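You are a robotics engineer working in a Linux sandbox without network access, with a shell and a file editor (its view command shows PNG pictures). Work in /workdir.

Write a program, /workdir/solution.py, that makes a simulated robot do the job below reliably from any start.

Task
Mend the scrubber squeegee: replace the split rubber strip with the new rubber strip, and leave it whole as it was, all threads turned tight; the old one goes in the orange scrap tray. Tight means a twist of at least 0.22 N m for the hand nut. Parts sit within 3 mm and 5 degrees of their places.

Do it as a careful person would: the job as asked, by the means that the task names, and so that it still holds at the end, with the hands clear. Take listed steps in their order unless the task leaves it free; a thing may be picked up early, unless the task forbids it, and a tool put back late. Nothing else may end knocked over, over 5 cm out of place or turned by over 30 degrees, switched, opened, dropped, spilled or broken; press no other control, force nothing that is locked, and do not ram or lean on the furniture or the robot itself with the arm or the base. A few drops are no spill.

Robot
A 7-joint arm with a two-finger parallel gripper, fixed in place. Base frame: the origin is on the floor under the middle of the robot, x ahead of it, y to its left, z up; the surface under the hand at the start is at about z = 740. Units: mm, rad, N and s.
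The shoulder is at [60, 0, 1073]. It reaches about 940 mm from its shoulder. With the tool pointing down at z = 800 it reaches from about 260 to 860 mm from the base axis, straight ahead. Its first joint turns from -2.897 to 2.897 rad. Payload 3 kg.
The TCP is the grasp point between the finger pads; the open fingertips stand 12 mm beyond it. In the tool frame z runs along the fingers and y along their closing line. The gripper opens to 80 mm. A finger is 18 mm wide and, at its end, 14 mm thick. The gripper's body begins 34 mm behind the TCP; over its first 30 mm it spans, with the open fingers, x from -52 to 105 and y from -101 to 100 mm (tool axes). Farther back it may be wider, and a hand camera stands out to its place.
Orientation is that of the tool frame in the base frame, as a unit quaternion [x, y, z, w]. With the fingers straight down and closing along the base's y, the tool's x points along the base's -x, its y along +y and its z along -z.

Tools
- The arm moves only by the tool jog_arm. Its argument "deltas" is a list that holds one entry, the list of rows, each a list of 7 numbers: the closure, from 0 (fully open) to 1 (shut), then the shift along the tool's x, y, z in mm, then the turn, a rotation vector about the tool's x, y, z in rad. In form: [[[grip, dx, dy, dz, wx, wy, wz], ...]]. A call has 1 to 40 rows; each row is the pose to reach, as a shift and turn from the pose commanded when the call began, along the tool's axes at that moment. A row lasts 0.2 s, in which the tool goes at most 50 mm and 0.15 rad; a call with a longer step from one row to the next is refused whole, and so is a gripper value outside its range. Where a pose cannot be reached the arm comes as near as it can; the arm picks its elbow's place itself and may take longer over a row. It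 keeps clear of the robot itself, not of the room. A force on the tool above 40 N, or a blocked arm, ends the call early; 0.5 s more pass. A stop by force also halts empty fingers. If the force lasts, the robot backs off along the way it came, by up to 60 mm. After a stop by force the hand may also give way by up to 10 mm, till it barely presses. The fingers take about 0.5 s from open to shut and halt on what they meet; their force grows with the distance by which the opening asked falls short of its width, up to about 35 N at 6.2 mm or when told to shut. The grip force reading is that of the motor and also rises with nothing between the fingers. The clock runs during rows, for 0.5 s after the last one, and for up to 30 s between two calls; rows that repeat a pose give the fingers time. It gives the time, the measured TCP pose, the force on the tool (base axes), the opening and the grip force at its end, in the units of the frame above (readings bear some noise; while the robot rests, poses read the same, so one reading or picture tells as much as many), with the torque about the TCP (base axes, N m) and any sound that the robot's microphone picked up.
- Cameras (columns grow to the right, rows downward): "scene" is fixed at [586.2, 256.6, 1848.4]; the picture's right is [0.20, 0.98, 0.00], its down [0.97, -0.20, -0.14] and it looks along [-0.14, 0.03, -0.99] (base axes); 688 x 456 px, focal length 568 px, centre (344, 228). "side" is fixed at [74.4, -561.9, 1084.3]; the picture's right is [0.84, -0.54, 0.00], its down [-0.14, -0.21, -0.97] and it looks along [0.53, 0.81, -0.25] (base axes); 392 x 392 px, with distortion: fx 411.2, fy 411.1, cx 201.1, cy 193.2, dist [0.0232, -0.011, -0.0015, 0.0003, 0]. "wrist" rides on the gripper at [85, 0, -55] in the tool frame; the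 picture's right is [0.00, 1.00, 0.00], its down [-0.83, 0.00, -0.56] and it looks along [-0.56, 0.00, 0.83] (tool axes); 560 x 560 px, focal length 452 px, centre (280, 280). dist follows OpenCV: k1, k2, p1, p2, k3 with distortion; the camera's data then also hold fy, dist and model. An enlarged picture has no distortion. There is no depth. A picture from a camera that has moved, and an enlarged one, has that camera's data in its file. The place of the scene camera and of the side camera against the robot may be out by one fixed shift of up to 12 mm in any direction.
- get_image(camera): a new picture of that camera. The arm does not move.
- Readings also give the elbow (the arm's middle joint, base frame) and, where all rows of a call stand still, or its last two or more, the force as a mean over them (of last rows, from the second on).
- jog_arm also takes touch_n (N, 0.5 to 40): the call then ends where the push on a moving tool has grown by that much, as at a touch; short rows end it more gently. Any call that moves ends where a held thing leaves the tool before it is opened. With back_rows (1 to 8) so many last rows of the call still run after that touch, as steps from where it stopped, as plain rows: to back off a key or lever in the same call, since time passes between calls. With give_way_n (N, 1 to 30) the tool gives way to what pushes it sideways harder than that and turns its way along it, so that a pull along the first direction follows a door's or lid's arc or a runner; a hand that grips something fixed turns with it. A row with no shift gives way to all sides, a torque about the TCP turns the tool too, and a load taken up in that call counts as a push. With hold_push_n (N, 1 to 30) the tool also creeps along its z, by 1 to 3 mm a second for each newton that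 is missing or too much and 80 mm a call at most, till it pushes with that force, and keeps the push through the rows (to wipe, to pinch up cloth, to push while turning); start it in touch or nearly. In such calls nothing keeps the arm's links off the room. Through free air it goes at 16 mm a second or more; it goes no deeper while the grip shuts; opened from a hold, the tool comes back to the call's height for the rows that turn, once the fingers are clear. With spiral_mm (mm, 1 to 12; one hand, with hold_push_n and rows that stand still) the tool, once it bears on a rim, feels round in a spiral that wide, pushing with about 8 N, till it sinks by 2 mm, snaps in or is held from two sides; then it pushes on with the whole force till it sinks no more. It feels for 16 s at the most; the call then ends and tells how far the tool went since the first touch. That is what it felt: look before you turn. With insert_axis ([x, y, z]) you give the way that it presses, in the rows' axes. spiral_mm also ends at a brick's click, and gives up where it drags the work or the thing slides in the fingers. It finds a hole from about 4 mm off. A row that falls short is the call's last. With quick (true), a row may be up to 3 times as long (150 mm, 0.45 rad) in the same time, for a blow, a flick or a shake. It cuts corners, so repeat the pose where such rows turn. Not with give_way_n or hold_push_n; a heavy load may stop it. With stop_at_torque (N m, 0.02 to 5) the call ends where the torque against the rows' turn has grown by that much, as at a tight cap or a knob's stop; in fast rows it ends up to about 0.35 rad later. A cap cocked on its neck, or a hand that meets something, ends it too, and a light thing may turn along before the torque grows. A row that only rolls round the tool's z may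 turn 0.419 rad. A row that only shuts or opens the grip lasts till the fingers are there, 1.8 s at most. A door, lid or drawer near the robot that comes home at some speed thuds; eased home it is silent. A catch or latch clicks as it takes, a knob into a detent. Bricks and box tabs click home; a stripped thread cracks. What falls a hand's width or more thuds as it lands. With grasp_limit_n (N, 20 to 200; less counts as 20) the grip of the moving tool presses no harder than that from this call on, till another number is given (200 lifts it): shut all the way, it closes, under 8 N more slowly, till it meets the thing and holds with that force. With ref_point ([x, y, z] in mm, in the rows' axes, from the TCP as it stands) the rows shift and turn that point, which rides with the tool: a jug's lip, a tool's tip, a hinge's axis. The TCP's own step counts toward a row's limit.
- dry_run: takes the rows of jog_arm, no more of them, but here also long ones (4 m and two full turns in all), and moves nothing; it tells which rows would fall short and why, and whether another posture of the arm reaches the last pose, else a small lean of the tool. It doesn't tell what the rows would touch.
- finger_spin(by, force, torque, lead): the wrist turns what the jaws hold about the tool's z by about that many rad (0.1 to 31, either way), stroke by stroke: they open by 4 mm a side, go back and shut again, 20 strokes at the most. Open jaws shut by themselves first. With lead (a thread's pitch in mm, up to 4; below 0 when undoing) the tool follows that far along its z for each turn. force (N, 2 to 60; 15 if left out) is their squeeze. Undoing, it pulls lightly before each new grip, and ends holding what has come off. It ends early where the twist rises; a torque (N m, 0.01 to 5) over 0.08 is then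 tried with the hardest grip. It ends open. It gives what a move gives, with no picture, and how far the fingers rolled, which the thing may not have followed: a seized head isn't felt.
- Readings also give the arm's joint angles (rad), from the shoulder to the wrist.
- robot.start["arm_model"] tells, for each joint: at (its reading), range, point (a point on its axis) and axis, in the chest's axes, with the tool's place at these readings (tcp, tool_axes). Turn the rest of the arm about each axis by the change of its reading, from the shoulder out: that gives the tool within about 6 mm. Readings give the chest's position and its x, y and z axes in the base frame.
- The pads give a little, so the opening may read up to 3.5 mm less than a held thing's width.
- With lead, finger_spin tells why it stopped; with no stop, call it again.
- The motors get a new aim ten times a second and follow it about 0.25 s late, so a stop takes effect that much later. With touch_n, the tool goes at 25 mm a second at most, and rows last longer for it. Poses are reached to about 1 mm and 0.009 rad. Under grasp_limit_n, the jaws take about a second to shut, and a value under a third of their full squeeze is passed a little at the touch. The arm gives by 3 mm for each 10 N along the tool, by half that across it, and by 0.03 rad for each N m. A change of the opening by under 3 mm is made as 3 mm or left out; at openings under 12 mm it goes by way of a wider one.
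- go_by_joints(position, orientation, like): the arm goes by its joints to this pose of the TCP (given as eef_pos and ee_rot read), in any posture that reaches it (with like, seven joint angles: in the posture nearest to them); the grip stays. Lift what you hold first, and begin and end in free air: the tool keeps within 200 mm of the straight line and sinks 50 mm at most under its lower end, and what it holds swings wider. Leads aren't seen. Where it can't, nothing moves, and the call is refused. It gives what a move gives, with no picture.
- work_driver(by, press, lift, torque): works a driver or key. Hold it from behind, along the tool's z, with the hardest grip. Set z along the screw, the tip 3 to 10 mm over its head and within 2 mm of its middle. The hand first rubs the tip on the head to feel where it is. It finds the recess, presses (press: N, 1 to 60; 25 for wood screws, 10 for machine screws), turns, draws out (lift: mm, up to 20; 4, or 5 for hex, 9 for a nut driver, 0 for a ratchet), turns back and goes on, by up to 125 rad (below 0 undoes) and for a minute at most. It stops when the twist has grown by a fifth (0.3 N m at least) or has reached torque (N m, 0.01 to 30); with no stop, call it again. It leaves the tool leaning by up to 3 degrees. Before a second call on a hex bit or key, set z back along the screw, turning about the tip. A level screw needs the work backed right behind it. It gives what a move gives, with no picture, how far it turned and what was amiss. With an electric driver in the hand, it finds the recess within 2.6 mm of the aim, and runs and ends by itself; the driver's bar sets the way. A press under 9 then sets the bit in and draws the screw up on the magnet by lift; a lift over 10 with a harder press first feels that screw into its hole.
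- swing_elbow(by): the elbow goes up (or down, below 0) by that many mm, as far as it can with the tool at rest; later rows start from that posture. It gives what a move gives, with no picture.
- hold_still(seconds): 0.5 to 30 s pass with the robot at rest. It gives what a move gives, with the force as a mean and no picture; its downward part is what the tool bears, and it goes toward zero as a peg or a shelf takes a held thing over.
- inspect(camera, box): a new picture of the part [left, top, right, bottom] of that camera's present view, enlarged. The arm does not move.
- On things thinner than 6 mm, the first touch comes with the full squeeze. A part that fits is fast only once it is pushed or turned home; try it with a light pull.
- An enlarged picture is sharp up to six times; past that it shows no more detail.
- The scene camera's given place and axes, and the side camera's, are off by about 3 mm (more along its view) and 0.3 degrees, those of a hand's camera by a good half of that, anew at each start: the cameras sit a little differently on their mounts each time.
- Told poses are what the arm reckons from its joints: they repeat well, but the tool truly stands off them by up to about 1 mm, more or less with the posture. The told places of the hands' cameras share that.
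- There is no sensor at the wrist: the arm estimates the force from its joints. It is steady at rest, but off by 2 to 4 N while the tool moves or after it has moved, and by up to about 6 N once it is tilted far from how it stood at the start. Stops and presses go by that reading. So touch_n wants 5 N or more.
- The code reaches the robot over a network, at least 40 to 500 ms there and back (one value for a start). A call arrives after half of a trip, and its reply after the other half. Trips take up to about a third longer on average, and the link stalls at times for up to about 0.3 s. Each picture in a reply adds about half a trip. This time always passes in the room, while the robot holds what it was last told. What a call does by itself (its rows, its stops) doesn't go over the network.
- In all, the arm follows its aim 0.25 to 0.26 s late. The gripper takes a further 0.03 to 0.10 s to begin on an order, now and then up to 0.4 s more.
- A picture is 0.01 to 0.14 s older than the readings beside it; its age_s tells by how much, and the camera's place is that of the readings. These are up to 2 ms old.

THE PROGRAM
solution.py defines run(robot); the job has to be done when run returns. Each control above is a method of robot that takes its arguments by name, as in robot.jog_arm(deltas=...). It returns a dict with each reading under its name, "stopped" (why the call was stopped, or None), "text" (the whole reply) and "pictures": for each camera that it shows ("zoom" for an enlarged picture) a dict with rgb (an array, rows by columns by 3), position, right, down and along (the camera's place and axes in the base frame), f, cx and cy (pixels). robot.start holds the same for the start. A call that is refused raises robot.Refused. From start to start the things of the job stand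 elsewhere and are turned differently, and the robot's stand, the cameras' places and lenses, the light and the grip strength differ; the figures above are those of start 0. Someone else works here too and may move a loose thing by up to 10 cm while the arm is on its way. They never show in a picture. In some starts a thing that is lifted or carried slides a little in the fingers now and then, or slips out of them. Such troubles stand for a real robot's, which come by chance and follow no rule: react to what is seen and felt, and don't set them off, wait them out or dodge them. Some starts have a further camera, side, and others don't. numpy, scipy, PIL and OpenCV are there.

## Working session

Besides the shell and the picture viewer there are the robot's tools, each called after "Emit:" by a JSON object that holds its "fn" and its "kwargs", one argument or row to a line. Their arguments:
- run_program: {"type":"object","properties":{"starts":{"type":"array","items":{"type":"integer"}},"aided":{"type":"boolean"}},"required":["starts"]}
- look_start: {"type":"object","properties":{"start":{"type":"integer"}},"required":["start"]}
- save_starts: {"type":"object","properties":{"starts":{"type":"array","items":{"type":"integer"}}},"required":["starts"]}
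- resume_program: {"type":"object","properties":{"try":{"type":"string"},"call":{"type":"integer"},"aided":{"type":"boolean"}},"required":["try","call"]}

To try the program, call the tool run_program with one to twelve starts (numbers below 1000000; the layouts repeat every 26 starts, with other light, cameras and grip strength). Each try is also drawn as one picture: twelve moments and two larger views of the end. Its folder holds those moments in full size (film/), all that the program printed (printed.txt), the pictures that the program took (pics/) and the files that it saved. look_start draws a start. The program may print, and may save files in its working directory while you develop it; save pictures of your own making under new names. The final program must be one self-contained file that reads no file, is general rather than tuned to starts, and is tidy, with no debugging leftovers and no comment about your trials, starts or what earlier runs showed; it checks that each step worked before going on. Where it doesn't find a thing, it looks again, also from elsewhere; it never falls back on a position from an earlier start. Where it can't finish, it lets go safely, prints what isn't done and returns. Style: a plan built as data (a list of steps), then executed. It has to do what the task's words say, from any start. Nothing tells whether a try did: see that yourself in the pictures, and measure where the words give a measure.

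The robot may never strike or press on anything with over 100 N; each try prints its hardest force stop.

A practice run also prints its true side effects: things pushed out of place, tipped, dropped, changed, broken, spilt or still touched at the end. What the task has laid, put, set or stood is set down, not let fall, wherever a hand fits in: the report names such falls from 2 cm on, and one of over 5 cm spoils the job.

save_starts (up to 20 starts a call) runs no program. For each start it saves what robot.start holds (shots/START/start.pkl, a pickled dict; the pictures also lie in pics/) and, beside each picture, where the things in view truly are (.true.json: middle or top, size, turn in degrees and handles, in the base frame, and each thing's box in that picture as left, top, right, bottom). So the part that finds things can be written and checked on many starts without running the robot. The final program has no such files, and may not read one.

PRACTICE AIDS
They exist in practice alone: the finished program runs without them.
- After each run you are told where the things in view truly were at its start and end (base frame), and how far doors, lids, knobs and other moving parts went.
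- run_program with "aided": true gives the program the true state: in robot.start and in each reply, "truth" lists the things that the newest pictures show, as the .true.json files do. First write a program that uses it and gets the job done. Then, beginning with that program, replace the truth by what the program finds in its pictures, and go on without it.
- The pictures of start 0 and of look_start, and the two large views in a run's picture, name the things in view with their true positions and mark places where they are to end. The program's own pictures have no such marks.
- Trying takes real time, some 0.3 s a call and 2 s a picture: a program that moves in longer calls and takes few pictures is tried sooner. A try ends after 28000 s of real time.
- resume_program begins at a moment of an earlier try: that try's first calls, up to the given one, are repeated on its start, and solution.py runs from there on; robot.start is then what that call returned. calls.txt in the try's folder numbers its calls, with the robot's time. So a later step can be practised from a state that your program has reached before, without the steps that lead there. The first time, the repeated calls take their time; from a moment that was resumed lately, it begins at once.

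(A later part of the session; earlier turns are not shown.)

```bash
cd /workdir; wc -l src/*.py dev/tail.py; cat build.sh; cat src/a_head.py src/b_see.py
```

```text
   93 src/a_head.py
  127 src/b_see.py
  139 src/c_fit.py
  143 src/d_map.py
  128 src/e_arm.py
  631 src/f_job.py
   65 dev/tail.py
 1326 total
#!/bin/bash
cd /workdir/src
if [ "$1" = final ]; then cat a_head.py b_see.py c_fit.py d_map.py e_arm.py f_job.py | grep -v '# DEV$' > ../solution.py
else cat a_head.py b_see.py c_fit.py d_map.py e_arm.py f_job.py ../dev/tail.py > ../solution.py; fi
python -m py_compile ../solution.py && wc -l ../solution.py
"""Replace the split rubber strip of a scrubber squeegee with the new one.

Units are mm, rad and N, in the robot's base frame. Each long thing has axes of its own: u along it
(its yaw) and v across it, towards the squeegee's back. Its place is the middle of the line through
its two holes, on its top face.
"""
from collections import namedtuple
from contextlib import suppress
from itertools import product

import cv2
import numpy as np
from scipy.ndimage import gaussian_filter1d
from scipy.optimize import least_squares
from scipy.spatial.transform import Rotation

Pose = namedtuple("Pose", "at yaw")
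Patch = namedtuple("Patch", "colours sign z u0 u1 v0 v1")
Flat = namedtuple("Flat", "name colours front back thick seat worn", defaults=[0.0])
Nut = namedtuple("Nut", "name colours u thick")
Hold = namedtuple("Hold", "thing offset axes")
Step = namedtuple("Step", "name action args")

Z = np.array([0.0, 0.0, 1.0])
FLAT = np.array([1.0, 1.0, 0.0])
SHOULDER = np.array([60.0, 0.0, 1073.0])
TABLE_Z, REST_Z, TRAY_FLOOR_Z, TRAY_RIM_Z, BEAM_Z, STUD_Z = 740.0, 754.0, 744.0, 770.0, 776.0, 802.0
HALF_LENGTH, STUD_U, HOLE_RADIUS = 160.0, 100.0, 3.9
NUT_SEAT_Z, NUT_FREE_Z, THREAD_PITCH = 808.0, 814.0, 1.0

GREY, RED, YELLOW, ORANGE, BROWN, DARK = range(6)
CHROMA = np.array([[0.0, 0.0], [1.1, 0.3], [0.23, 1.35], [0.6, 0.75], [0.42, 0.18]], np.float32)

OLD = Flat("split strip", (BROWN,), -30.0, 15.0, 5.0, BEAM_Z, worn=4.9)
NEW = Flat("new strip", (RED,), -30.0, 15.0, 5.0, BEAM_Z)
BAR = Flat("clamp bar", (DARK,), -12.0, 12.0, 10.0, BEAM_Z + 5.0)
NUTS = (Nut("first hand nut", (YELLOW,), STUD_U, 17.0), Nut("second hand nut", (YELLOW,), -STUD_U, 17.0))
TRAY = Flat("scrap tray", (ORANGE, YELLOW), -55.0, 55.0, 30.0, TABLE_Z)


class Trouble(Exception):
    """A step did not go as it should."""


# ---------------------------------------------------------------- geometry

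def wrap(angle):
    return (angle + np.pi) % (2 * np.pi) - np.pi


def axes(yaw):
    c, s = np.cos(yaw), np.sin(yaw)
    return np.stack([c, s, 0 * c], -1), np.stack([-s, c, 0 * c], -1)


def bearing(vector):
    return np.arctan2(vector[..., 1], vector[..., 0])


def level(point, z):
    return point * FLAT + z * Z


def gap(a, b):
    return np.linalg.norm((a - b) * FLAT, axis=-1)


def spot(pose, along, across=0.0, z=None):
    u, v = axes(pose.yaw)
    point = pose.at + along * u + across * v
    return point if z is None else level(point, z)


def frame(yaw, pitch=0.0):
    return Rotation.from_euler("ZY", [yaw, pitch]).as_matrix()


def middle(flat):
    return (flat.front + flat.back) / 2


def extent(thing):
    """Half the length of a thing, and its front and back across it."""
    if thing in NUTS:
        return 15.0, -15.0, 15.0
    return 180.0 if thing is TRAY else HALF_LENGTH, thing.front, thing.back


def corners(pose, box, margin=0.0):
    u, front, back = np.add(box, [margin, -margin, margin])
    return np.array([spot(pose, *corner) for corner in ((-u, front), (u, front), (u, back), (-u, back))])



# ---------------------------------------------------------------- pictures

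CAMERA_AT = np.array([85.0, 0.0, -55.0])
CAMERA_AXES = np.array([[0.0, -125.0, -85.0], [1.0, 0.0, 0.0], [0.0, -85.0, 125.0]]) / [1, *[np.hypot(85, 125)] * 2]
FINGER_ROW = 0.72


class View:
    """A picture and its camera, corrected by a shift and a turn in the camera's own axes."""

    def __init__(self, picture, correction=np.zeros(6), on_hand=False):
        told = Rotation.from_matrix(np.column_stack([picture[k] for k in ("right", "down", "along")])).as_matrix()
        self.picture, self.on_hand = picture, on_hand
        self.rgb = picture["rgb"].astype(np.float32)
        self.at = np.array(picture["position"]) + told @ correction[:3]
        self.axes = told @ Rotation.from_rotvec(correction[3:]).as_matrix()
        self.f, self.centre = picture["f"], np.array([picture["cx"], picture["cy"]]) - 0.5
        self.tool_axes = told @ CAMERA_AXES.T
        self.tool_at = np.array(picture["position"]) - self.tool_axes @ CAMERA_AT

    def project(self, points):
        q = (points - self.at) @ self.axes
        return self.centre + self.f * q[..., :2] / q[..., 2:]

    def rays(self, pixels):
        return np.insert((pixels - self.centre) / self.f, 2, 1.0, axis=-1) @ self.axes.T

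    def on_plane(self, pixels, z):
        rays = self.rays(pixels)
        return self.at + rays * (z - self.at[2]) / rays[..., 2:]

    def from_above(self, layer, pose, half, cell):
        """A layer of the picture laid on the level plane through a pose; columns run along u, rows along v."""
        u, v = axes(pose.yaw)
        basis = np.column_stack([cell * u, cell * v, pose.at - half * cell * (u + v) - self.at])
        lens = np.array([[self.f, 0, self.centre[0]], [0, self.f, self.centre[1]], [0, 0, 1]])
        return cv2.warpPerspective(layer, lens @ self.axes.T @ basis, (2 * half + 1,) * 2,
                                   flags=cv2.INTER_LINEAR | cv2.WARP_INVERSE_MAP)

    def colours(self):
        """The colour class of each pixel, judged against the grey of the table."""
        r, g, b = np.moveaxis(np.log(cv2.GaussianBlur(self.rgb, (0, 0), 0.8) + 4), -1, 0)
        chroma, light = np.stack([r - g, g - b], -1), (r + g + b) / 3
        grey = (chroma[..., 0] < 0.22) & (chroma[..., 1] < 0.3)
        chroma -= np.median(chroma[grey], axis=0)
        classes = np.linalg.norm(chroma[..., None, :] - CHROMA, axis=-1).argmin(-1)
        classes[(classes == GREY) & (light < np.percentile(light[grey], 70) - 0.65)] = DARK
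        return classes

    def open_pixels(self):
        """1 where the fingers cannot be in the way."""
        mask = np.ones(self.rgb.shape[:2], np.float32)
        if self.on_hand:
            mask[int(FINGER_ROW * len(mask)):] = 0
        return mask

    def shadow(self, outlines):
        """1 where the picture shows what lies inside any of these outlines."""
        mask = np.zeros(self.rgb.shape[:2], np.float32)
        for points in outlines:
            ahead = points + np.maximum(5 - (points - self.at) @ self.axes[:, 2:], 0) * self.axes[:, 2]
            cv2.fillConvexPoly(mask, cv2.convexHull(np.rint(self.project(ahead)).astype(np.int32)), 1)
        return mask


def outline(colours, z, u, v0, v1, rim=10.0):
    """Patches for a rectangle of some colours with other colours all round it."""
    return [Patch(colours, 1, z, -u, u, v0, v1),
            Patch(colours, -1, z, -u, u, v0 - rim, v0), Patch(colours, -1, z, -u, u, v1, v1 + rim),
            Patch(colours, -1, z, -u - 2 * rim, -u, v0, v1), Patch(colours, -1, z, u, u + 2 * rim, v0, v1)]


def model_of(thing, top):
    u, front, back = extent(thing)
    return outline(thing.colours, top - 6 if thing in NUTS else top, u, front, back, min((back - front) / 2, 20))


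def squeegee_model(layers):
    """The squeegee with these flat parts on its studs, from the bottom up."""
    hose = [Patch((DARK,), 1, 758, -12, 12, 22, 56)]
    if not layers:
        lip, before, _, *ends = outline((DARK,), 748, 158, -32, -18)
        return hose + [lip, before, *ends, Patch((DARK,), -1, BEAM_Z, -155, 155, -12, 2)]
    strip, top = layers[0], layers[0].seat + layers[0].thick
    if len(layers) == 1:
        return hose + model_of(strip, top)
    return (hose + outline(strip.colours, top, HALF_LENGTH, strip.front, BAR.front)
            + [Patch((DARK, YELLOW), 1, top + BAR.thick, -HALF_LENGTH, HALF_LENGTH, BAR.front, BAR.back)])


def locate(view, model, near, reach, swing, hidden=None, avoid=()):
    """Where a model of coloured patches fits a view best, and how well (1 at best).

    The search goes up to reach from the place of near and up to swing from its yaw.
    """
    classes, seen = view.colours(), view.open_pixels() * (1 if hidden is None else 1 - hidden)
    votes = {p.colours: np.where(np.isin(classes, p.colours), seen, -seen) for p in model}
    size = max(max(np.abs(p[3:])) for p in model)

    def sums(layers, pose, n, cell):
        pad = int(size / cell) + 2
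        tables = {key: cv2.integral(view.from_above(layers[key[0]], Pose(level(pose.at, key[1]), pose.yaw), n + pad, cell))
                  for key in {(p.colours, p.z) for p in model}}
        for p in model:
            u0, u1, v0, v1 = (slice(k, k + 2 * n + 1) for k in np.floor(np.array(p[3:]) / cell + pad + 1).astype(int))
            table = tables[p.colours, p.z]
            yield p.sign, cell ** 2 * (table[v1, u1] - table[v0, u1] - table[v1, u0] + table[v0, u0])

    def search(near, reach, swing, cell, step):
        n, turns, found = int(reach / cell), int(swing / step), []
        grid = cell * np.arange(-n, n + 1)
        for yaw in near.yaw + step * np.arange(-turns, turns + 1):
            score = sum(sign * total for sign, total in sums(votes, Pose(near.at, yaw), n, cell))
            u, v = axes(yaw)
            for point in avoid:
                score[np.hypot(grid - (point - near.at) @ u, grid[:, None] - (point - near.at) @ v) < 25] = -np.inf
            row, column = np.unravel_index(score.argmax(), score.shape)
            found.append((score.max(), Pose(near.at + grid[column] * u + grid[row] * v, yaw)))
        return max(found, key=lambda entry: entry[0])

    _, pose = search(near, reach, swing, 4.0, 0.05)
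    score, pose = search(pose, 10, min(swing, 0.05), 1.0, 0.006)
    visible = sum(total.item() for _, total in sums(dict.fromkeys(votes, seen), pose, 0, 1.0))
    area = sum((p.u1 - p.u0) * (p.v1 - p.v0) for p in model)
    return pose, score / max(visible, min(0.9 * area, 5000 if view.on_hand else np.inf))
```

```bash
cd /workdir; cat src/f_job.py
```

```text
# ---------------------------------------------------------------- the job

CRUISE_Z = 840.0
LEAD, NUT_GRIP_DEPTH, FINGERTIP = 40.0, 4.0, 12.0
GRIP_HEIGHT = {OLD: -1.0, NEW: -1.0, BAR: 2.7}
TIGHT_TWIST = 0.3


def handy(lead, lean):
    """Whether a flat part can be laid on the studs with a grip this far ahead of its middle and leaning so much."""
    return LEAD - 12 < lead < LEAD + 35 and lean < 0.11


def flat_grips(flat, at, turn):
    """Tool poses in reach for gripping a flat part, each with a cost: best upright, a little ahead of its middle."""
    for lead, pitch, roll in product([LEAD, 55, 70, 90, *range(-140, 141, 20)], range(0, 21, 5), range(-10, 11, 5)):
        place = at + turn @ [lead, middle(flat), GRIP_HEIGHT[flat]]
        place[2] = max(place[2], TABLE_Z + FINGERTIP + 0.7 + 0.15 * pitch + 0.8 * abs(roll))
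        tool = upright(bearing(turn[:, 0])) @ rotation(np.radians([roll, -pitch, 0]))
        if wrist_distance(place, tool[:, 2]) <= WRIST_REACH:
            cost = abs(lead - LEAD) + 6 * max(abs(lead) - 90, 0) + 6 * pitch + 12 * abs(roll)
            yield place, tool, cost + (0 if handy(lead, np.radians(pitch + 2 * abs(roll))) else 100)


def nut_grips(top, heading):
    """Tool poses for gripping a nut, each with a cost: best at the given heading."""
    for turn in np.radians(np.arange(-180, 180, 15)):
        yield top - NUT_GRIP_DEPTH * Z, upright(heading + turn), 30 * abs(turn)


def lies_in(tray, pose):
    return (np.abs((corners(pose, extent(OLD)) - tray.at) @ frame(tray.yaw))[:, :2] <= [180, 55]).all()


class Job:
    """What is known about the things, and the actions that the plan is made of."""

    def __init__(self, robot):
        self.robot, self.arm = robot, Arm(robot)
        self.mount, self.scene_shift = np.zeros(6), np.zeros(3)
        self.mounted, self.loose, self.dropped, self.hold = [OLD, BAR, *NUTS], {}, set(), None
        self.squeegee = self.table = None
        self.homes, self.snags = {}, []

    def note(self, thing, pose=None, dropped=False, mounted=False):
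        """Record a thing as loose at a pose (dropped: it may lie anyhow), as mounted, or as neither."""
        self.mounted = [part for part in self.mounted if part is not thing] + [thing] * mounted
        self.dropped = self.dropped - {thing} | set([thing] * dropped)
        self.loose.pop(thing, None)
        if pose:
            self.loose[thing] = pose
        if pose and not dropped:
            self.homes[thing] = pose

    # ------------------------------------------------------------ looking

    def look(self):
        return View(self.robot.get_image(camera="wrist")["pictures"]["wrist"], self.mount, on_hand=True)

    def scene(self):
        view = View(self.robot.get_image(camera="scene")["pictures"]["scene"])
        view.at = view.at + self.scene_shift
        return view

    def lookouts(self):
        """Directions for the arm, those first in which it hides least of the table from the scene camera."""
        view = View(self.robot.start["pictures"]["scene"])
        work = view.on_plane(view.centre, TABLE_Z)
        ahead = bearing(work - SHOULDER)
        zone = np.array([work + 400 * side * axes(ahead)[1] - back * axes(ahead)[0] for side in np.linspace(-1, 1, 9) for back in (0, 200)])

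        def hiding(azimuth):
            hand = level(SHOULDER + HOME_RADIUS * axes(azimuth)[0], HOME_Z)
            shadows = view.on_plane(view.project(hand + np.outer([0, 120, 300], Z)), TABLE_Z)
            return shortfall(gap(shadows[:, None], zone).min(), 260) + 2000 * abs(azimuth - ahead)

        return sorted(set(np.clip(ahead + np.array([-1.3, -0.9, -0.45, 0.0, 0.45, 0.9, 1.3]), -1.9, 1.9)), key=hiding)

    def scenes(self):
        """Scene views with the arm out of the way in one direction after another."""
        arm = self.arm
        if arm.at[2] < HOME_Z - 100:
            arm.go(level(arm.aim_at, max(arm.aim_at[2], CRUISE_Z + 50)))
            with suppress(self.robot.Refused):
                arm.sweep(bearing(arm.at - SHOULDER), roll_middle(arm.at))
        for lookout in self.lookouts()[:4]:
            with suppress(self.robot.Refused):
                arm.sweep(lookout, lookout + ROLL_MIDDLE)
            yield self.scene()

    def survey(self):
        """Find everything afresh; what stays unseen is looked for by the hand camera where it was last."""
        views, found = [], set() if OLD in [*self.mounted, *self.loose] else {TRAY}
        for view in self.scenes():
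            if self.table is None and not self.find_first(view):
                continue
            views.append(view)
            found |= {thing for thing in self.loose if thing not in found and self.find_again(thing, view)}
            if found >= set(self.loose):
                break
        if not views:
            raise Trouble("the squeegee, the new strip and the tray are not all to be seen")
        hidden = views[0].shadow(corners(pose, extent(thing), 5) for thing, pose in self.loose.items())
        pose, score = locate(views[0], squeegee_model(self.layers), self.squeegee, 130, 0.7, hidden)
        log("  survey squeegee", pose.at, np.degrees(pose.yaw), score)  # DEV
        if score > 0.6:
            self.squeegee = pose
        self.table = Table(views[0], self.squeegee, [(pose, extent(thing)) for thing, pose in self.loose.items()])

    def find_first(self, view):
        self.squeegee, score = locate(view, squeegee_model(self.layers), Pose(view.on_plane(view.centre, TABLE_Z), 0.0), 400, np.pi)
        for thing, top in ((NEW, REST_Z + NEW.thick), (TRAY, TRAY_RIM_Z)):
            near = Pose(level(self.squeegee.at, top), self.squeegee.yaw - np.pi / 2)
            self.loose[thing], fit = locate(view, model_of(thing, top), near, 650, np.pi / 2)
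            score = min(score, fit - 0.1)
        return score > 0.6

    def find_again(self, thing, view):
        """Look for a loose thing near its last place, then all over the table."""
        others = [self.place_of(nut) for nut in NUTS if thing in NUTS and nut is not thing]
        for reach, swing, least in ((130, 0.7, 0.55), (450, np.pi / 2, 0.7)):
            pose = self.loose[thing]
            pose, score = locate(view, model_of(thing, pose.at[2]), pose, reach, 0 if thing in NUTS else swing, self.lookalike(thing, view), others)
            log("  survey" if score > least else "  unseen", thing.name, pose.at, np.degrees(pose.yaw), score)  # DEV
            if score > least:
                self.loose[thing] = pose
                return True
        return False

    def lookalike(self, thing, view):
        """Where a view shows the squeegee's dark front, if that could be taken for the thing."""
        front = [corners(Pose(level(self.squeegee.at, z), self.squeegee.yaw), (HALF_LENGTH, v, -15.0), 2) for z, v in ((TABLE_Z, -32.0), (BEAM_Z, -15.0))]
        return view.shadow([np.vstack(front)] if thing is BAR else [])

    @property
    def layers(self):
        return [part for part in self.mounted if part not in NUTS]

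    def place_of(self, nut):
        return self.loose[nut].at if nut in self.loose else spot(self.squeegee, nut.u, 0, NUT_SEAT_Z)

    def find_near(self, thing, guess, view, hidden=None):
        """A thing's pose in a view of the hand camera, by its colour."""
        pose, score = locate(view, model_of(thing, guess.at[2]), guess, 60, 0 if thing in NUTS else 0.3, hidden)
        log("  near", thing.name, pose.at, np.degrees(pose.yaw), score)  # DEV
        if score < (0.35 if thing in self.dropped else 0.55):
            raise Trouble(f"the {thing.name} is not where it was")
        return pose

    def look_from(self, point, heading, back, above):
        self.travel(within_reach(point - back * axes(heading)[0] + above * Z), upright(heading))
        return self.look()

    def find_nut(self, nut, heading):
        """The middle of a nut's top from two looks, which leave the hand over it."""
        top = self.place_of(nut)
        if nut in self.dropped:
            views = [self.look_from(level(top, CRUISE_Z), heading, back, 30) for back in (90, 10)]
            top = cross_rays([(view, self.find_near(nut, Pose(level(top, BEAM_Z), 0.0), view).at) for view in views])
            log("  dropped nut", top)  # DEV
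            top[2] = max(top[2], TABLE_Z + nut.thick)
        high = self.look_from(top, heading, 50, 85)
        first = see_nut(high, self.find_near(nut, Pose(top, 0.0), high).at)
        low = self.look_from(first, heading, 0, 25)
        top = cross_rays([(high, first), (low, see_nut(low, first, 9.0))])
        log("  nut", first, top)  # DEV
        if nut in self.loose and gap(top, spot(self.squeegee, nut.u)) < 6 and NUT_SEAT_Z - 2 < top[2] < NUT_FREE_Z + 2:
            self.note(nut, mounted=True)
        elif nut in self.loose:
            self.note(nut, Pose(top, heading), dropped=bool(top[2] > TABLE_Z + nut.thick + 2.5))
        return top

    def find_flat(self, flat):
        """Place and axes of a loose flat part, which may lie raised and aslant, from two looks."""
        pose = self.loose[flat]
        high = self.look_from(spot(pose, 110), pose.yaw, 0, 150)
        pose = self.find_near(flat, pose, high, self.lookalike(flat, high))
        at, turn = pose.at, frame(pose.yaw)
        if flat in self.dropped:
            at, turn = see_edges(high, flat, at, turn, 7.0)
            log("  rough", at, np.degrees([bearing(turn[:, 0]), turn[2, 0]]), np.ravel(see_edges.last))  # DEV
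        place, tool = self.clearest(flat, flat_grips(flat, at, turn), 0)
        self.travel(level(place, max(place[2] + 50, CRUISE_Z if flat in self.dropped else 0)), tool)
        low = self.look()
        at, turn = see_edges(low, flat, at, turn)
        with suppress(*[Trouble] * (flat in self.dropped)):
            at = see_hole(low, flat, at, turn)
        log("  flat", at, np.degrees([bearing(turn[:, 0]), turn[2, 0]]), np.ravel(see_edges.last))  # DEV
        if not TABLE_Z - 4 < at[2] - flat.thick < STUD_Z + 8 or abs(turn[2, 0]) > 0.35:
            raise Trouble(f"the look at the {flat.name} makes no sense")
        raised = at[2] + 160 * abs(turn[2, 0]) > TABLE_Z + flat.thick + 4
        self.note(flat, Pose(at, bearing(turn[:, 0])), dropped=flat in self.dropped and bool(raised))
        return at, turn

    def find_stud(self, u, view):
        return see_stud(view, spot(self.squeegee, u, 0, STUD_Z), BEAM_Z + sum(part.thick for part in self.layers))

    def find_studs(self, back, across):
        """Measure the squeegee's pose by its studs, with the hand this far behind and beside each."""
        tops = []
        for u in (-STUD_U, STUD_U):
            self.travel(spot(self.squeegee, u - back, across, CRUISE_Z - 10), self.tool_for(self.squeegee)[1])
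            tops.append(self.find_stud(u, self.look()))
        log("  studs", tops, gap(*tops))  # DEV
        if abs(gap(*tops) - 2 * STUD_U) > 1.5:
            raise Trouble("the studs are not where they should be")
        self.squeegee = Pose(level(np.mean(tops, axis=0), TABLE_Z), bearing(tops[1] - tops[0]))

    def see_held(self):
        """Measure how the held thing sits in the fingers, where it may have slid; tell its place and axes."""
        view, (thing, offset, turn) = self.look(), self.hold
        at, turn = view.tool_at + view.tool_axes @ offset, view.tool_axes @ turn
        if thing in NUTS:
            at = see_nut(view, at + (2 - offset[2]) * view.tool_axes[:, 2], 11.0, view.tool_axes.T[1:])
        else:
            at, turn = see_edges(view, thing, at, turn, 6.0)
            at = see_hole(view, thing, at, turn)
        self.hold = self.hold._replace(offset=(at - view.tool_at) @ view.tool_axes, axes=view.tool_axes.T @ turn)
        log("  held", thing.name, self.hold.offset, np.degrees(rotation_vector(self.hold.axes @ upright(0))))  # DEV
        return at, turn

    def nut_top(self, swing):
        """The middle of the top of the nut between the fingers, seen before and after a swing round it."""
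        sightings = []
        for angle in (0.0, swing):
            if angle:
                self.arm.swing(angle)
            view = self.look()
            sightings.append((view, see_nut(view, view.tool_at + NUT_GRIP_DEPTH * Z)))
        log("  nut top", cross_rays(sightings), self.arm.at)  # DEV
        return cross_rays(sightings)

    # ------------------------------------------------------------ moving and handling

    def tool_for(self, pose):
        """The tool's pose that brings the held thing, level, to a pose."""
        if self.hold is None:
            return pose.at, upright(pose.yaw)
        turn = frame(pose.yaw) @ self.hold.axes.T
        return pose.at - turn @ self.hold.offset, turn

    @property
    def lead(self):
        """How far ahead of the held thing's middle the fingers are."""
        return -self.hold.offset @ self.hold.axes[:, 0]

    @property
    def lean(self):
        """How far the tool leans when the held thing is level."""
        return np.linalg.norm(self.hold.axes[:2, 2])

    def travel(self, at, turn):
        """Go to a pose of the tool: straight if it is near, else up, across the table and down."""
        arm = self.arm
        if arm.at[2] > HOME_Z - 20:
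            arm.sweep(bearing(at - SHOULDER), heading_of(turn))
        start, end = Pose(arm.aim_at, heading_of(arm.aim_axes)), Pose(at, heading_of(turn))
        if gap(start.at, at) > 60 or abs(wrap(end.yaw - start.yaw)) > 0.3:
            heights = np.maximum([start.at[2], at[2]], CRUISE_Z)
            if start.at[2] < heights[0] - 12:
                arm.go(level(start.at, heights[0]))
            if gap(start.at, at) > 220:
                via = self.table.half_way(load_discs(self.hold.thing, self.lead) if self.hold else HAND, start, end)
                arm.go(level(via.at, heights.mean()), frame(via.yaw - end.yaw) @ turn)
            if at[2] < heights[1] - 12:
                arm.go(level(at, heights[1]), turn)
        arm.go(at, turn)

    def clearest(self, thing, grips, opening):
        """The best of some grips on a loose thing, given the room that the fingers and the hand have."""
        grips = list(grips)
        if not grips:
            raise Trouble(f"the {thing.name} is out of reach")
        places, tools, costs = (np.array(part) for part in zip(*grips))
        headings = np.array([heading_of(tool) for tool in tools])
        boxes = [(pose, extent(other)) for other, pose in self.loose.items() if other not in (thing, TRAY)]
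        field = self.table.finger_room(boxes + [(self.squeegee, box) for box in SQUEEGEE_PARTS], self.loose[TRAY])
        fingers = np.array([[0, side * (opening / 2 + 7), 9] for side in (-1, 1)])
        if opening:
            costs = costs + 4 * np.minimum(shortfall(self.table.room(field, fingers, places, headings), 4), 150)
            costs = costs + np.minimum(self.table.hand_cost(places, headings), 2000) * (thing in self.dropped)
            for snag in self.snags:
                costs = costs + 1000 * (gap(places, snag.at) + 30 * np.abs(np.sin(headings - snag.yaw)) < 18)
< truncated lines 286-321 >
..._onto((at + ((place - at) @ turn[:, 0]) * turn[:, 0])[2], place, tool, width + 14)
        self.arm.shut(width - 6, width + 3)
        self.take(flat, at, turn)

    def grip_nut(self, nut, heading):
        """Shut the fingers on a nut, two lobes to each; tell its top."""
        top = self.find_nut(nut, heading)
        at, turn = self.clearest(nut, nut_grips(top, heading), (NUT_OPENING + 2) * (nut in self.loose))
        self.lower_onto(top[2], at, turn, NUT_OPENING + 2)
        self.arm.shut(28, 36)
        if self.arm.width > 32.3:
            self.arm.swing(np.pi / 8)
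            self.arm.shut(28, 36)
        return top

    def let_go(self, room=14.0):
        self.hold = None
        self.arm.open(self.arm.width + room)
        self.arm.go(self.arm.aim_at + 30 * Z, pace=10.0)

    def set_down(self, pose, room=14.0):
        """Lower the held thing till it, or the fingertips beside it, rest at a pose, and let go."""
        thing, (at, turn) = self.hold.thing, self.tool_for(pose)
        self.travel(at + 45 * Z, turn)
        with suppress(Trouble):
            self.see_held()
        at, turn = self.tool_for(pose)
        self.arm.go(at + 35 * Z, turn)
        short = self.arm.feel(-43, touch=6) - 8
        log("  set down short", short)  # DEV
        if not -7 < short < 16:
            raise Trouble(f"the {thing.name} did not come to rest where it should")
        self.note(thing, pose)
        if short > 3:
            self.arm.go(self.arm.aim_at + 2 * Z)
        self.let_go(room)

    def park(self):
        """Set the held thing down on a free spot of the table."""
        thing, hand = self.hold.thing, Pose(self.arm.at, heading_of(self.arm.axes))
        posts, taken = [spot(self.squeegee, u) for u in (-STUD_U, STUD_U)], ()
        if thing in NUTS and BAR in self.mounted and OLD in self.mounted:
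            discs = load_discs(BAR, LEAD)
            bar = self.table.free_spot(discs, Pose(spot(self.squeegee, LEAD), self.squeegee.yaw), posts)
            taken = discs_at(discs, bar.at, np.array(bar.yaw))
        if thing in NUTS:
            posts, hand = [spot(self.squeegee, u) for u in np.linspace(-150, 150, 7)], Pose(hand.at, self.squeegee.yaw - np.pi / 2)
        free = self.table.free_spot(load_discs(thing, self.lead), hand, posts, taken)
        log("  park", free.at, np.degrees(free.yaw), Table.last)  # DEV
        across = 0.0 if thing in NUTS else -middle(thing)
        self.set_down(Pose(spot(free, -self.lead, across, TABLE_Z + thing.thick), free.yaw))

    def put_back(self):
        """Set the held thing down where it last lay well, or else on a free spot."""
        home = self.homes.pop(self.hold.thing, None)
        if home:
            at, turn = self.tool_for(home)
            if wrist_distance(at, turn[:, 2]) < WRIST_REACH + 2:
                return self.set_down(home)
        return self.park()

    def free_hand(self):
        """After trouble: set down what is still held, or note where it fell; open the fingers and rise."""
        arm = self.arm
        with suppress(Trouble):
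            if self.hold and arm.loaded:
                arm.go(level(arm.aim_at, max(arm.aim_at[2], CRUISE_Z)), pace=10.0)
                self.put_back()
        with suppress(Trouble):
            if self.hold and arm.loaded:
                arm.feel(TABLE_Z + 5 - arm.aim_at[2], touch=6)
        if self.hold:
            thing, offset, turn = self.hold
            at = level(arm.at + arm.axes @ offset, TABLE_Z + thing.thick)
            self.note(thing, Pose(at, bearing((arm.axes @ turn)[:, 0])), dropped=True)
            self.hold = None
        if arm.closure == 1:
            self.let_go()

    def line_up(self, goal, holes):
        """Bring the held thing's holes, which lie this far along it, to their places in a goal pose."""
        arm = self.arm
        at, turn = self.tool_for(goal)
        self.travel(at + 20 * Z, turn)
        for allowed in (0.0, 0.6, 0.7, 0.9, 1.1, 1.1, 1.2, 1.3):
            at, turn = self.see_held()
            if not handy(LEAD, self.lean):
                raise Trouble(f"the {self.hold.thing.name} has tipped in the fingers")
            misses = np.array([at + u * turn[:, 0] - spot(goal, u) for u in holes])
            miss, off_level = gap(misses, 0).max(), np.abs(misses[:, 2]).max()
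            log("  miss", miss, misses, np.degrees(wrap(bearing(turn[:, 0]) - goal.yaw)))  # DEV
            if miss > 2.5 or off_level > 2:
                arm.go(*self.tool_for(goal))
            elif miss > allowed:
                yaw = wrap(goal.yaw - bearing(turn[:, 0])) if len(holes) > 1 else 0.0
                swivel = frame(FINE_TURN * round(yaw / FINE_TURN))
                shift = (goal.at - arm.at - swivel @ (at - arm.at)) * FLAT @ arm.axes
                arm.go(arm.aim_at + arm.aim_axes @ (FINE_SHIFT * np.round(shift / FINE_SHIFT)), swivel @ arm.aim_axes)
            else:
                return at
        raise Trouble(f"the {self.hold.thing.name} does not line up with the studs")

    def spin(self, way, half_turns):
        """Turn a nut by half turns, way +1 to tighten and -1 to undo; it stays in the grip."""
        for count in range(half_turns):
            if count:
                self.arm.swing(-way * np.pi)
            self.arm.screw(way * np.pi)

    def centre_on(self, top):
        self.arm.go(top - NUT_GRIP_DEPTH * Z, upright(heading_of(self.arm.aim_axes)))

    def spin_and_see(self, way, half_turns):
        """Spin a nut, then centre the open fingers on it for more; tell its top."""
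        self.spin(way, half_turns)
        top = self.nut_top(-way * np.pi)
        self.centre_on(top)
        return top

    def undo(self, top):
        """Unscrew the nut in the grip till it is off its thread; tell its top."""
        for _ in range(3):
            half_turns = int(2 * (NUT_FREE_Z - top[2]) / THREAD_PITCH) - 1
            if half_turns > 1:
                top = self.spin_and_see(-1, half_turns)
        if top[2] < NUT_FREE_Z - 1.5 * THREAD_PITCH:
            raise Trouble("the nut does not come undone")
        self.arm.swing(0.0)
        self.centre_on(level(top, NUT_FREE_Z - 2 * THREAD_PITCH))
        self.spin(-1, 4)
        return level(top, NUT_FREE_Z)

    def set_on_stud(self, nut):
        """Set the held nut on the tip of its stud and centre the open fingers on it; tell its top."""
        arm, stud = self.arm, spot(self.squeegee, nut.u, 0, STUD_Z)
        heading = roll_middle(stud) + np.pi / 2
        stud = self.find_stud(nut.u, self.look_from(stud, heading, 45, 38))
        for nudge in (0.0, 1.0, -1.0):
            goal = Pose(stud + nudge * axes(heading)[0] + (nut.thick + 4) * Z, heading)
            short = arm.press(self.line_up(goal, (0.0,))[2] - NUT_FREE_Z + 1)
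            top, _ = self.see_held()
            log("  nut short", short, top)  # DEV
            if top[2] < NUT_FREE_Z + 1.5:
                self.note(nut, mounted=True)
                self.hold = None
                arm.open(NUT_OPENING)
                self.centre_on(level(stud, NUT_FREE_Z))
                return level(stud, NUT_FREE_Z)
            arm.go(arm.aim_at + 10 * Z)
        raise Trouble("the nut does not go onto its stud")

    def tighten(self):
        """Turn a nut on in small steps till it twists back hard."""
        arm, twists, turned, step = self.arm, [], 0.0, 0.1
        arm.shut(28, 36)
        settled = arm.width
        for _ in range(130):
            arm.screw(step)
            turned, settled = turned + step, min(settled, arm.width)
            twists.append(arm.twist)
            idle = np.median(twists[:-4]) if len(twists) > 12 else 0.0
            twist = np.mean(twists[-4:]) - idle
            log(f"{arm.twist:.2f}/{arm.width - settled:.1f}", end=" ")  # DEV
            if len(twists) >= 3 and (twist >= TIGHT_TWIST or twist >= 0.2 and arm.width > settled + 0.8):
                log("\n  tight", idle, twist)  # DEV
                return
            if turned > np.pi + (1.0 if twist > 0.08 else 0.0):
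                arm.swing(-np.pi)
                arm.shut(28, 36)
                turned, settled = turned - np.pi, arm.width
        raise Trouble("the nut does not come tight")

    # ------------------------------------------------------------ actions of the plan

    def gauge_cameras(self):
        """Correct both cameras' told places by looks at the nuts from several sides."""
        sightings, tops, coarse = [], [], [self.place_of(nut) for nut in NUTS]
        for k, nut in enumerate(NUTS):
            top = coarse[k]
            for n, (turn, back, above) in enumerate(((1.5, 55, 90), (1.5, 0, 25), (0, 45, 42), (-1.5, 45, 42), (-1.5, 0, 25))):
                view = self.look_from(top, roll_middle(top) + turn * (1 - 2 * k), back, above)
                top = see_nut(view, top if n else self.find_near(nut, Pose(top, 0.0), view).at)
                sightings.append((view.picture, view.project(top), k))
            tops.append(top)
        self.mount, tops = fit_mount(sightings, tops)
        log("  mount", self.mount * [1, 1, 1, 1000, 1000, 1000], tops, gap(*tops), tops - coarse)  # DEV
        if abs(gap(*tops) - 2 * STUD_U) > 1.5 or gap(tops, coarse).max() > 25:
            raise Trouble("the squeegee has moved")
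        self.scene_shift = (tops - coarse).mean(0) * FLAT

    def take_off_nut(self, nut):
        heading = roll_middle(self.place_of(nut)) - np.pi / 2
        if nut in self.dropped:
            self.find_nut(nut, heading)
        if nut in self.mounted or nut in self.dropped:
            top = self.grip_nut(nut, heading)
            if nut in self.mounted:
                top = self.undo(top)
            self.take(nut, top, frame(heading_of(self.arm.axes)))
            self.park()

    def take_off_bar(self):
        if BAR in self.dropped:
            self.find_flat(BAR)
        if BAR in self.mounted or BAR in self.dropped:
            self.pick_flat(BAR)
            self.park()

    def scrap_old_strip(self):
        tray = self.loose[TRAY]
        if OLD in self.mounted or not lies_in(tray, self.loose[OLD]):
            self.pick_flat(OLD)
            self.travel(*self.tool_for(Pose(spot(tray, 115 - self.lead, -middle(OLD), TRAY_RIM_Z + 35), tray.yaw)))
            view = self.look()
            near = Pose(view.tool_at + view.tool_axes @ self.hold.offset + (self.lead + 10) * view.tool_axes[:, 0], tray.yaw)
            tray = self.find_near(TRAY, tray, view, view.shadow([corners(near, (80, OLD.front, OLD.back), 2)]))
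            self.set_down(Pose(spot(tray, 0, -middle(OLD), TRAY_FLOOR_Z + OLD.thick), tray.yaw), room=4.0)
        self.loose[TRAY] = tray
        self.loose[OLD] = self.find_near(OLD, self.loose[OLD], self.look_from(spot(self.loose[OLD], 110), self.loose[OLD].yaw, 0, 150))
        if not lies_in(tray, self.loose[OLD]):
            self.dropped.add(OLD)
            raise Trouble("the split strip does not lie in the tray")
        self.note(OLD)

    def lay_on(self, flat):
        self.pick_flat(flat)
        if not handy(self.lead, self.lean):
            self.park()
            self.survey()
            self.pick_flat(flat)
        self.find_studs(30, -flat.back + flat.front - 5)
        seated = Pose(level(self.squeegee.at, flat.seat + flat.thick), self.squeegee.yaw)
        hovering = self.line_up(Pose(level(seated.at, STUD_Z + flat.thick + 5), seated.yaw), (-STUD_U, STUD_U))
        short = self.arm.press(10)
        view = self.look()
        expected = view.tool_axes @ self.hold.axes
        _, tilted = see_edges(view, flat, view.tool_at + view.tool_axes @ self.hold.offset, expected)
        log("  threading", short, np.degrees(tilted[2, 0] - expected[2, 0]))  # DEV
        if short > 2 or abs(tilted[2, 0] - expected[2, 0]) > 0.015:
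            raise Trouble(f"the {flat.name} does not go over the studs")
        short = self.arm.feel(seated.at[2] - 5 - (hovering[2] - 10 + short), touch=6) - 5
        log("  laid short", short)  # DEV
        self.note(flat, seated, dropped=True)
        self.let_go()
        self.arm.go(level(self.arm.aim_at, CRUISE_Z))
        at, turn = see_edges(self.look(), flat, seated.at, frame(seated.yaw))
        log("  laid", at - seated.at, np.degrees([wrap(bearing(turn[:, 0]) - seated.yaw), turn[2, 0]]))  # DEV
        if max(np.linalg.norm(at + u * turn[:, 0] - spot(seated, u)) for u in (0, STUD_U)) > 3:
            raise Trouble(f"the {flat.name} is not in its seat")
        self.note(flat, mounted=True)

    def screw_on_nut(self, nut):
        top = self.grip_nut(nut, self.loose[nut].yaw if nut in self.loose else roll_middle(self.place_of(nut)) + np.pi / 2)
        if nut in self.loose:
            self.take(nut, top, frame(heading_of(self.arm.axes)))
            top = self.set_on_stud(nut)
        for _ in range(3):
            half_turns = int(2 * (top[2] - NUT_SEAT_Z) / THREAD_PITCH - 1.5)
            if half_turns > 0:
                top = self.spin_and_see(+1, half_turns)
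        if top[2] > NUT_SEAT_Z + 1.5 * THREAD_PITCH:
            raise Trouble("the nut does not take the thread")
        self.tighten()
        self.let_go()
        if self.find_nut(nut, heading_of(self.arm.axes))[2] > NUT_SEAT_Z + 1.5 * THREAD_PITCH:
            raise Trouble("the nut is not down on the bar")

    def stand_clear(self):
        """The survey before this action has taken the hand away; all that is left is to check."""
        if set(self.mounted) != {NEW, BAR, *NUTS}:
            raise Trouble("the squeegee is not whole")


PLAN = [
    Step("gauge the cameras", Job.gauge_cameras, ()),
    Step("take off the first hand nut", Job.take_off_nut, (NUTS[0],)),
    Step("take off the second hand nut", Job.take_off_nut, (NUTS[1],)),
    Step("take off the clamp bar", Job.take_off_bar, ()),
    Step("put the split strip in the scrap tray", Job.scrap_old_strip, ()),
    Step("lay the new strip on the studs", Job.lay_on, (NEW,)),
    Step("lay the clamp bar on the studs", Job.lay_on, (BAR,)),
    Step("screw the first hand nut on tight", Job.screw_on_nut, (NUTS[0],)),
    Step("screw the second hand nut on tight", Job.screw_on_nut, (NUTS[1],)),
    Step("stand clear", Job.stand_clear, ()),
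]
ATTEMPTS = 8


def carry_out(job, step):
    for _ in range(ATTEMPTS):
        try:
            job.free_hand()
            job.survey()
            step.action(job, *step.args)
            return True
        except (Trouble, job.robot.Refused) as trouble:
            print(f"{step.name}: {trouble}")
            log_trouble()  # DEV
    return False


def run(robot):
    job = Job(robot)
    for number, step in enumerate(PLAN):
        log("STEP", step.name)  # DEV
        if not carry_out(job, step):
            with suppress(Trouble, robot.Refused):
                job.free_hand()
            print("Not done:", "; ".join(left.name for left in PLAN[number:]))
            return
    print("The squeegee is mended.")
```

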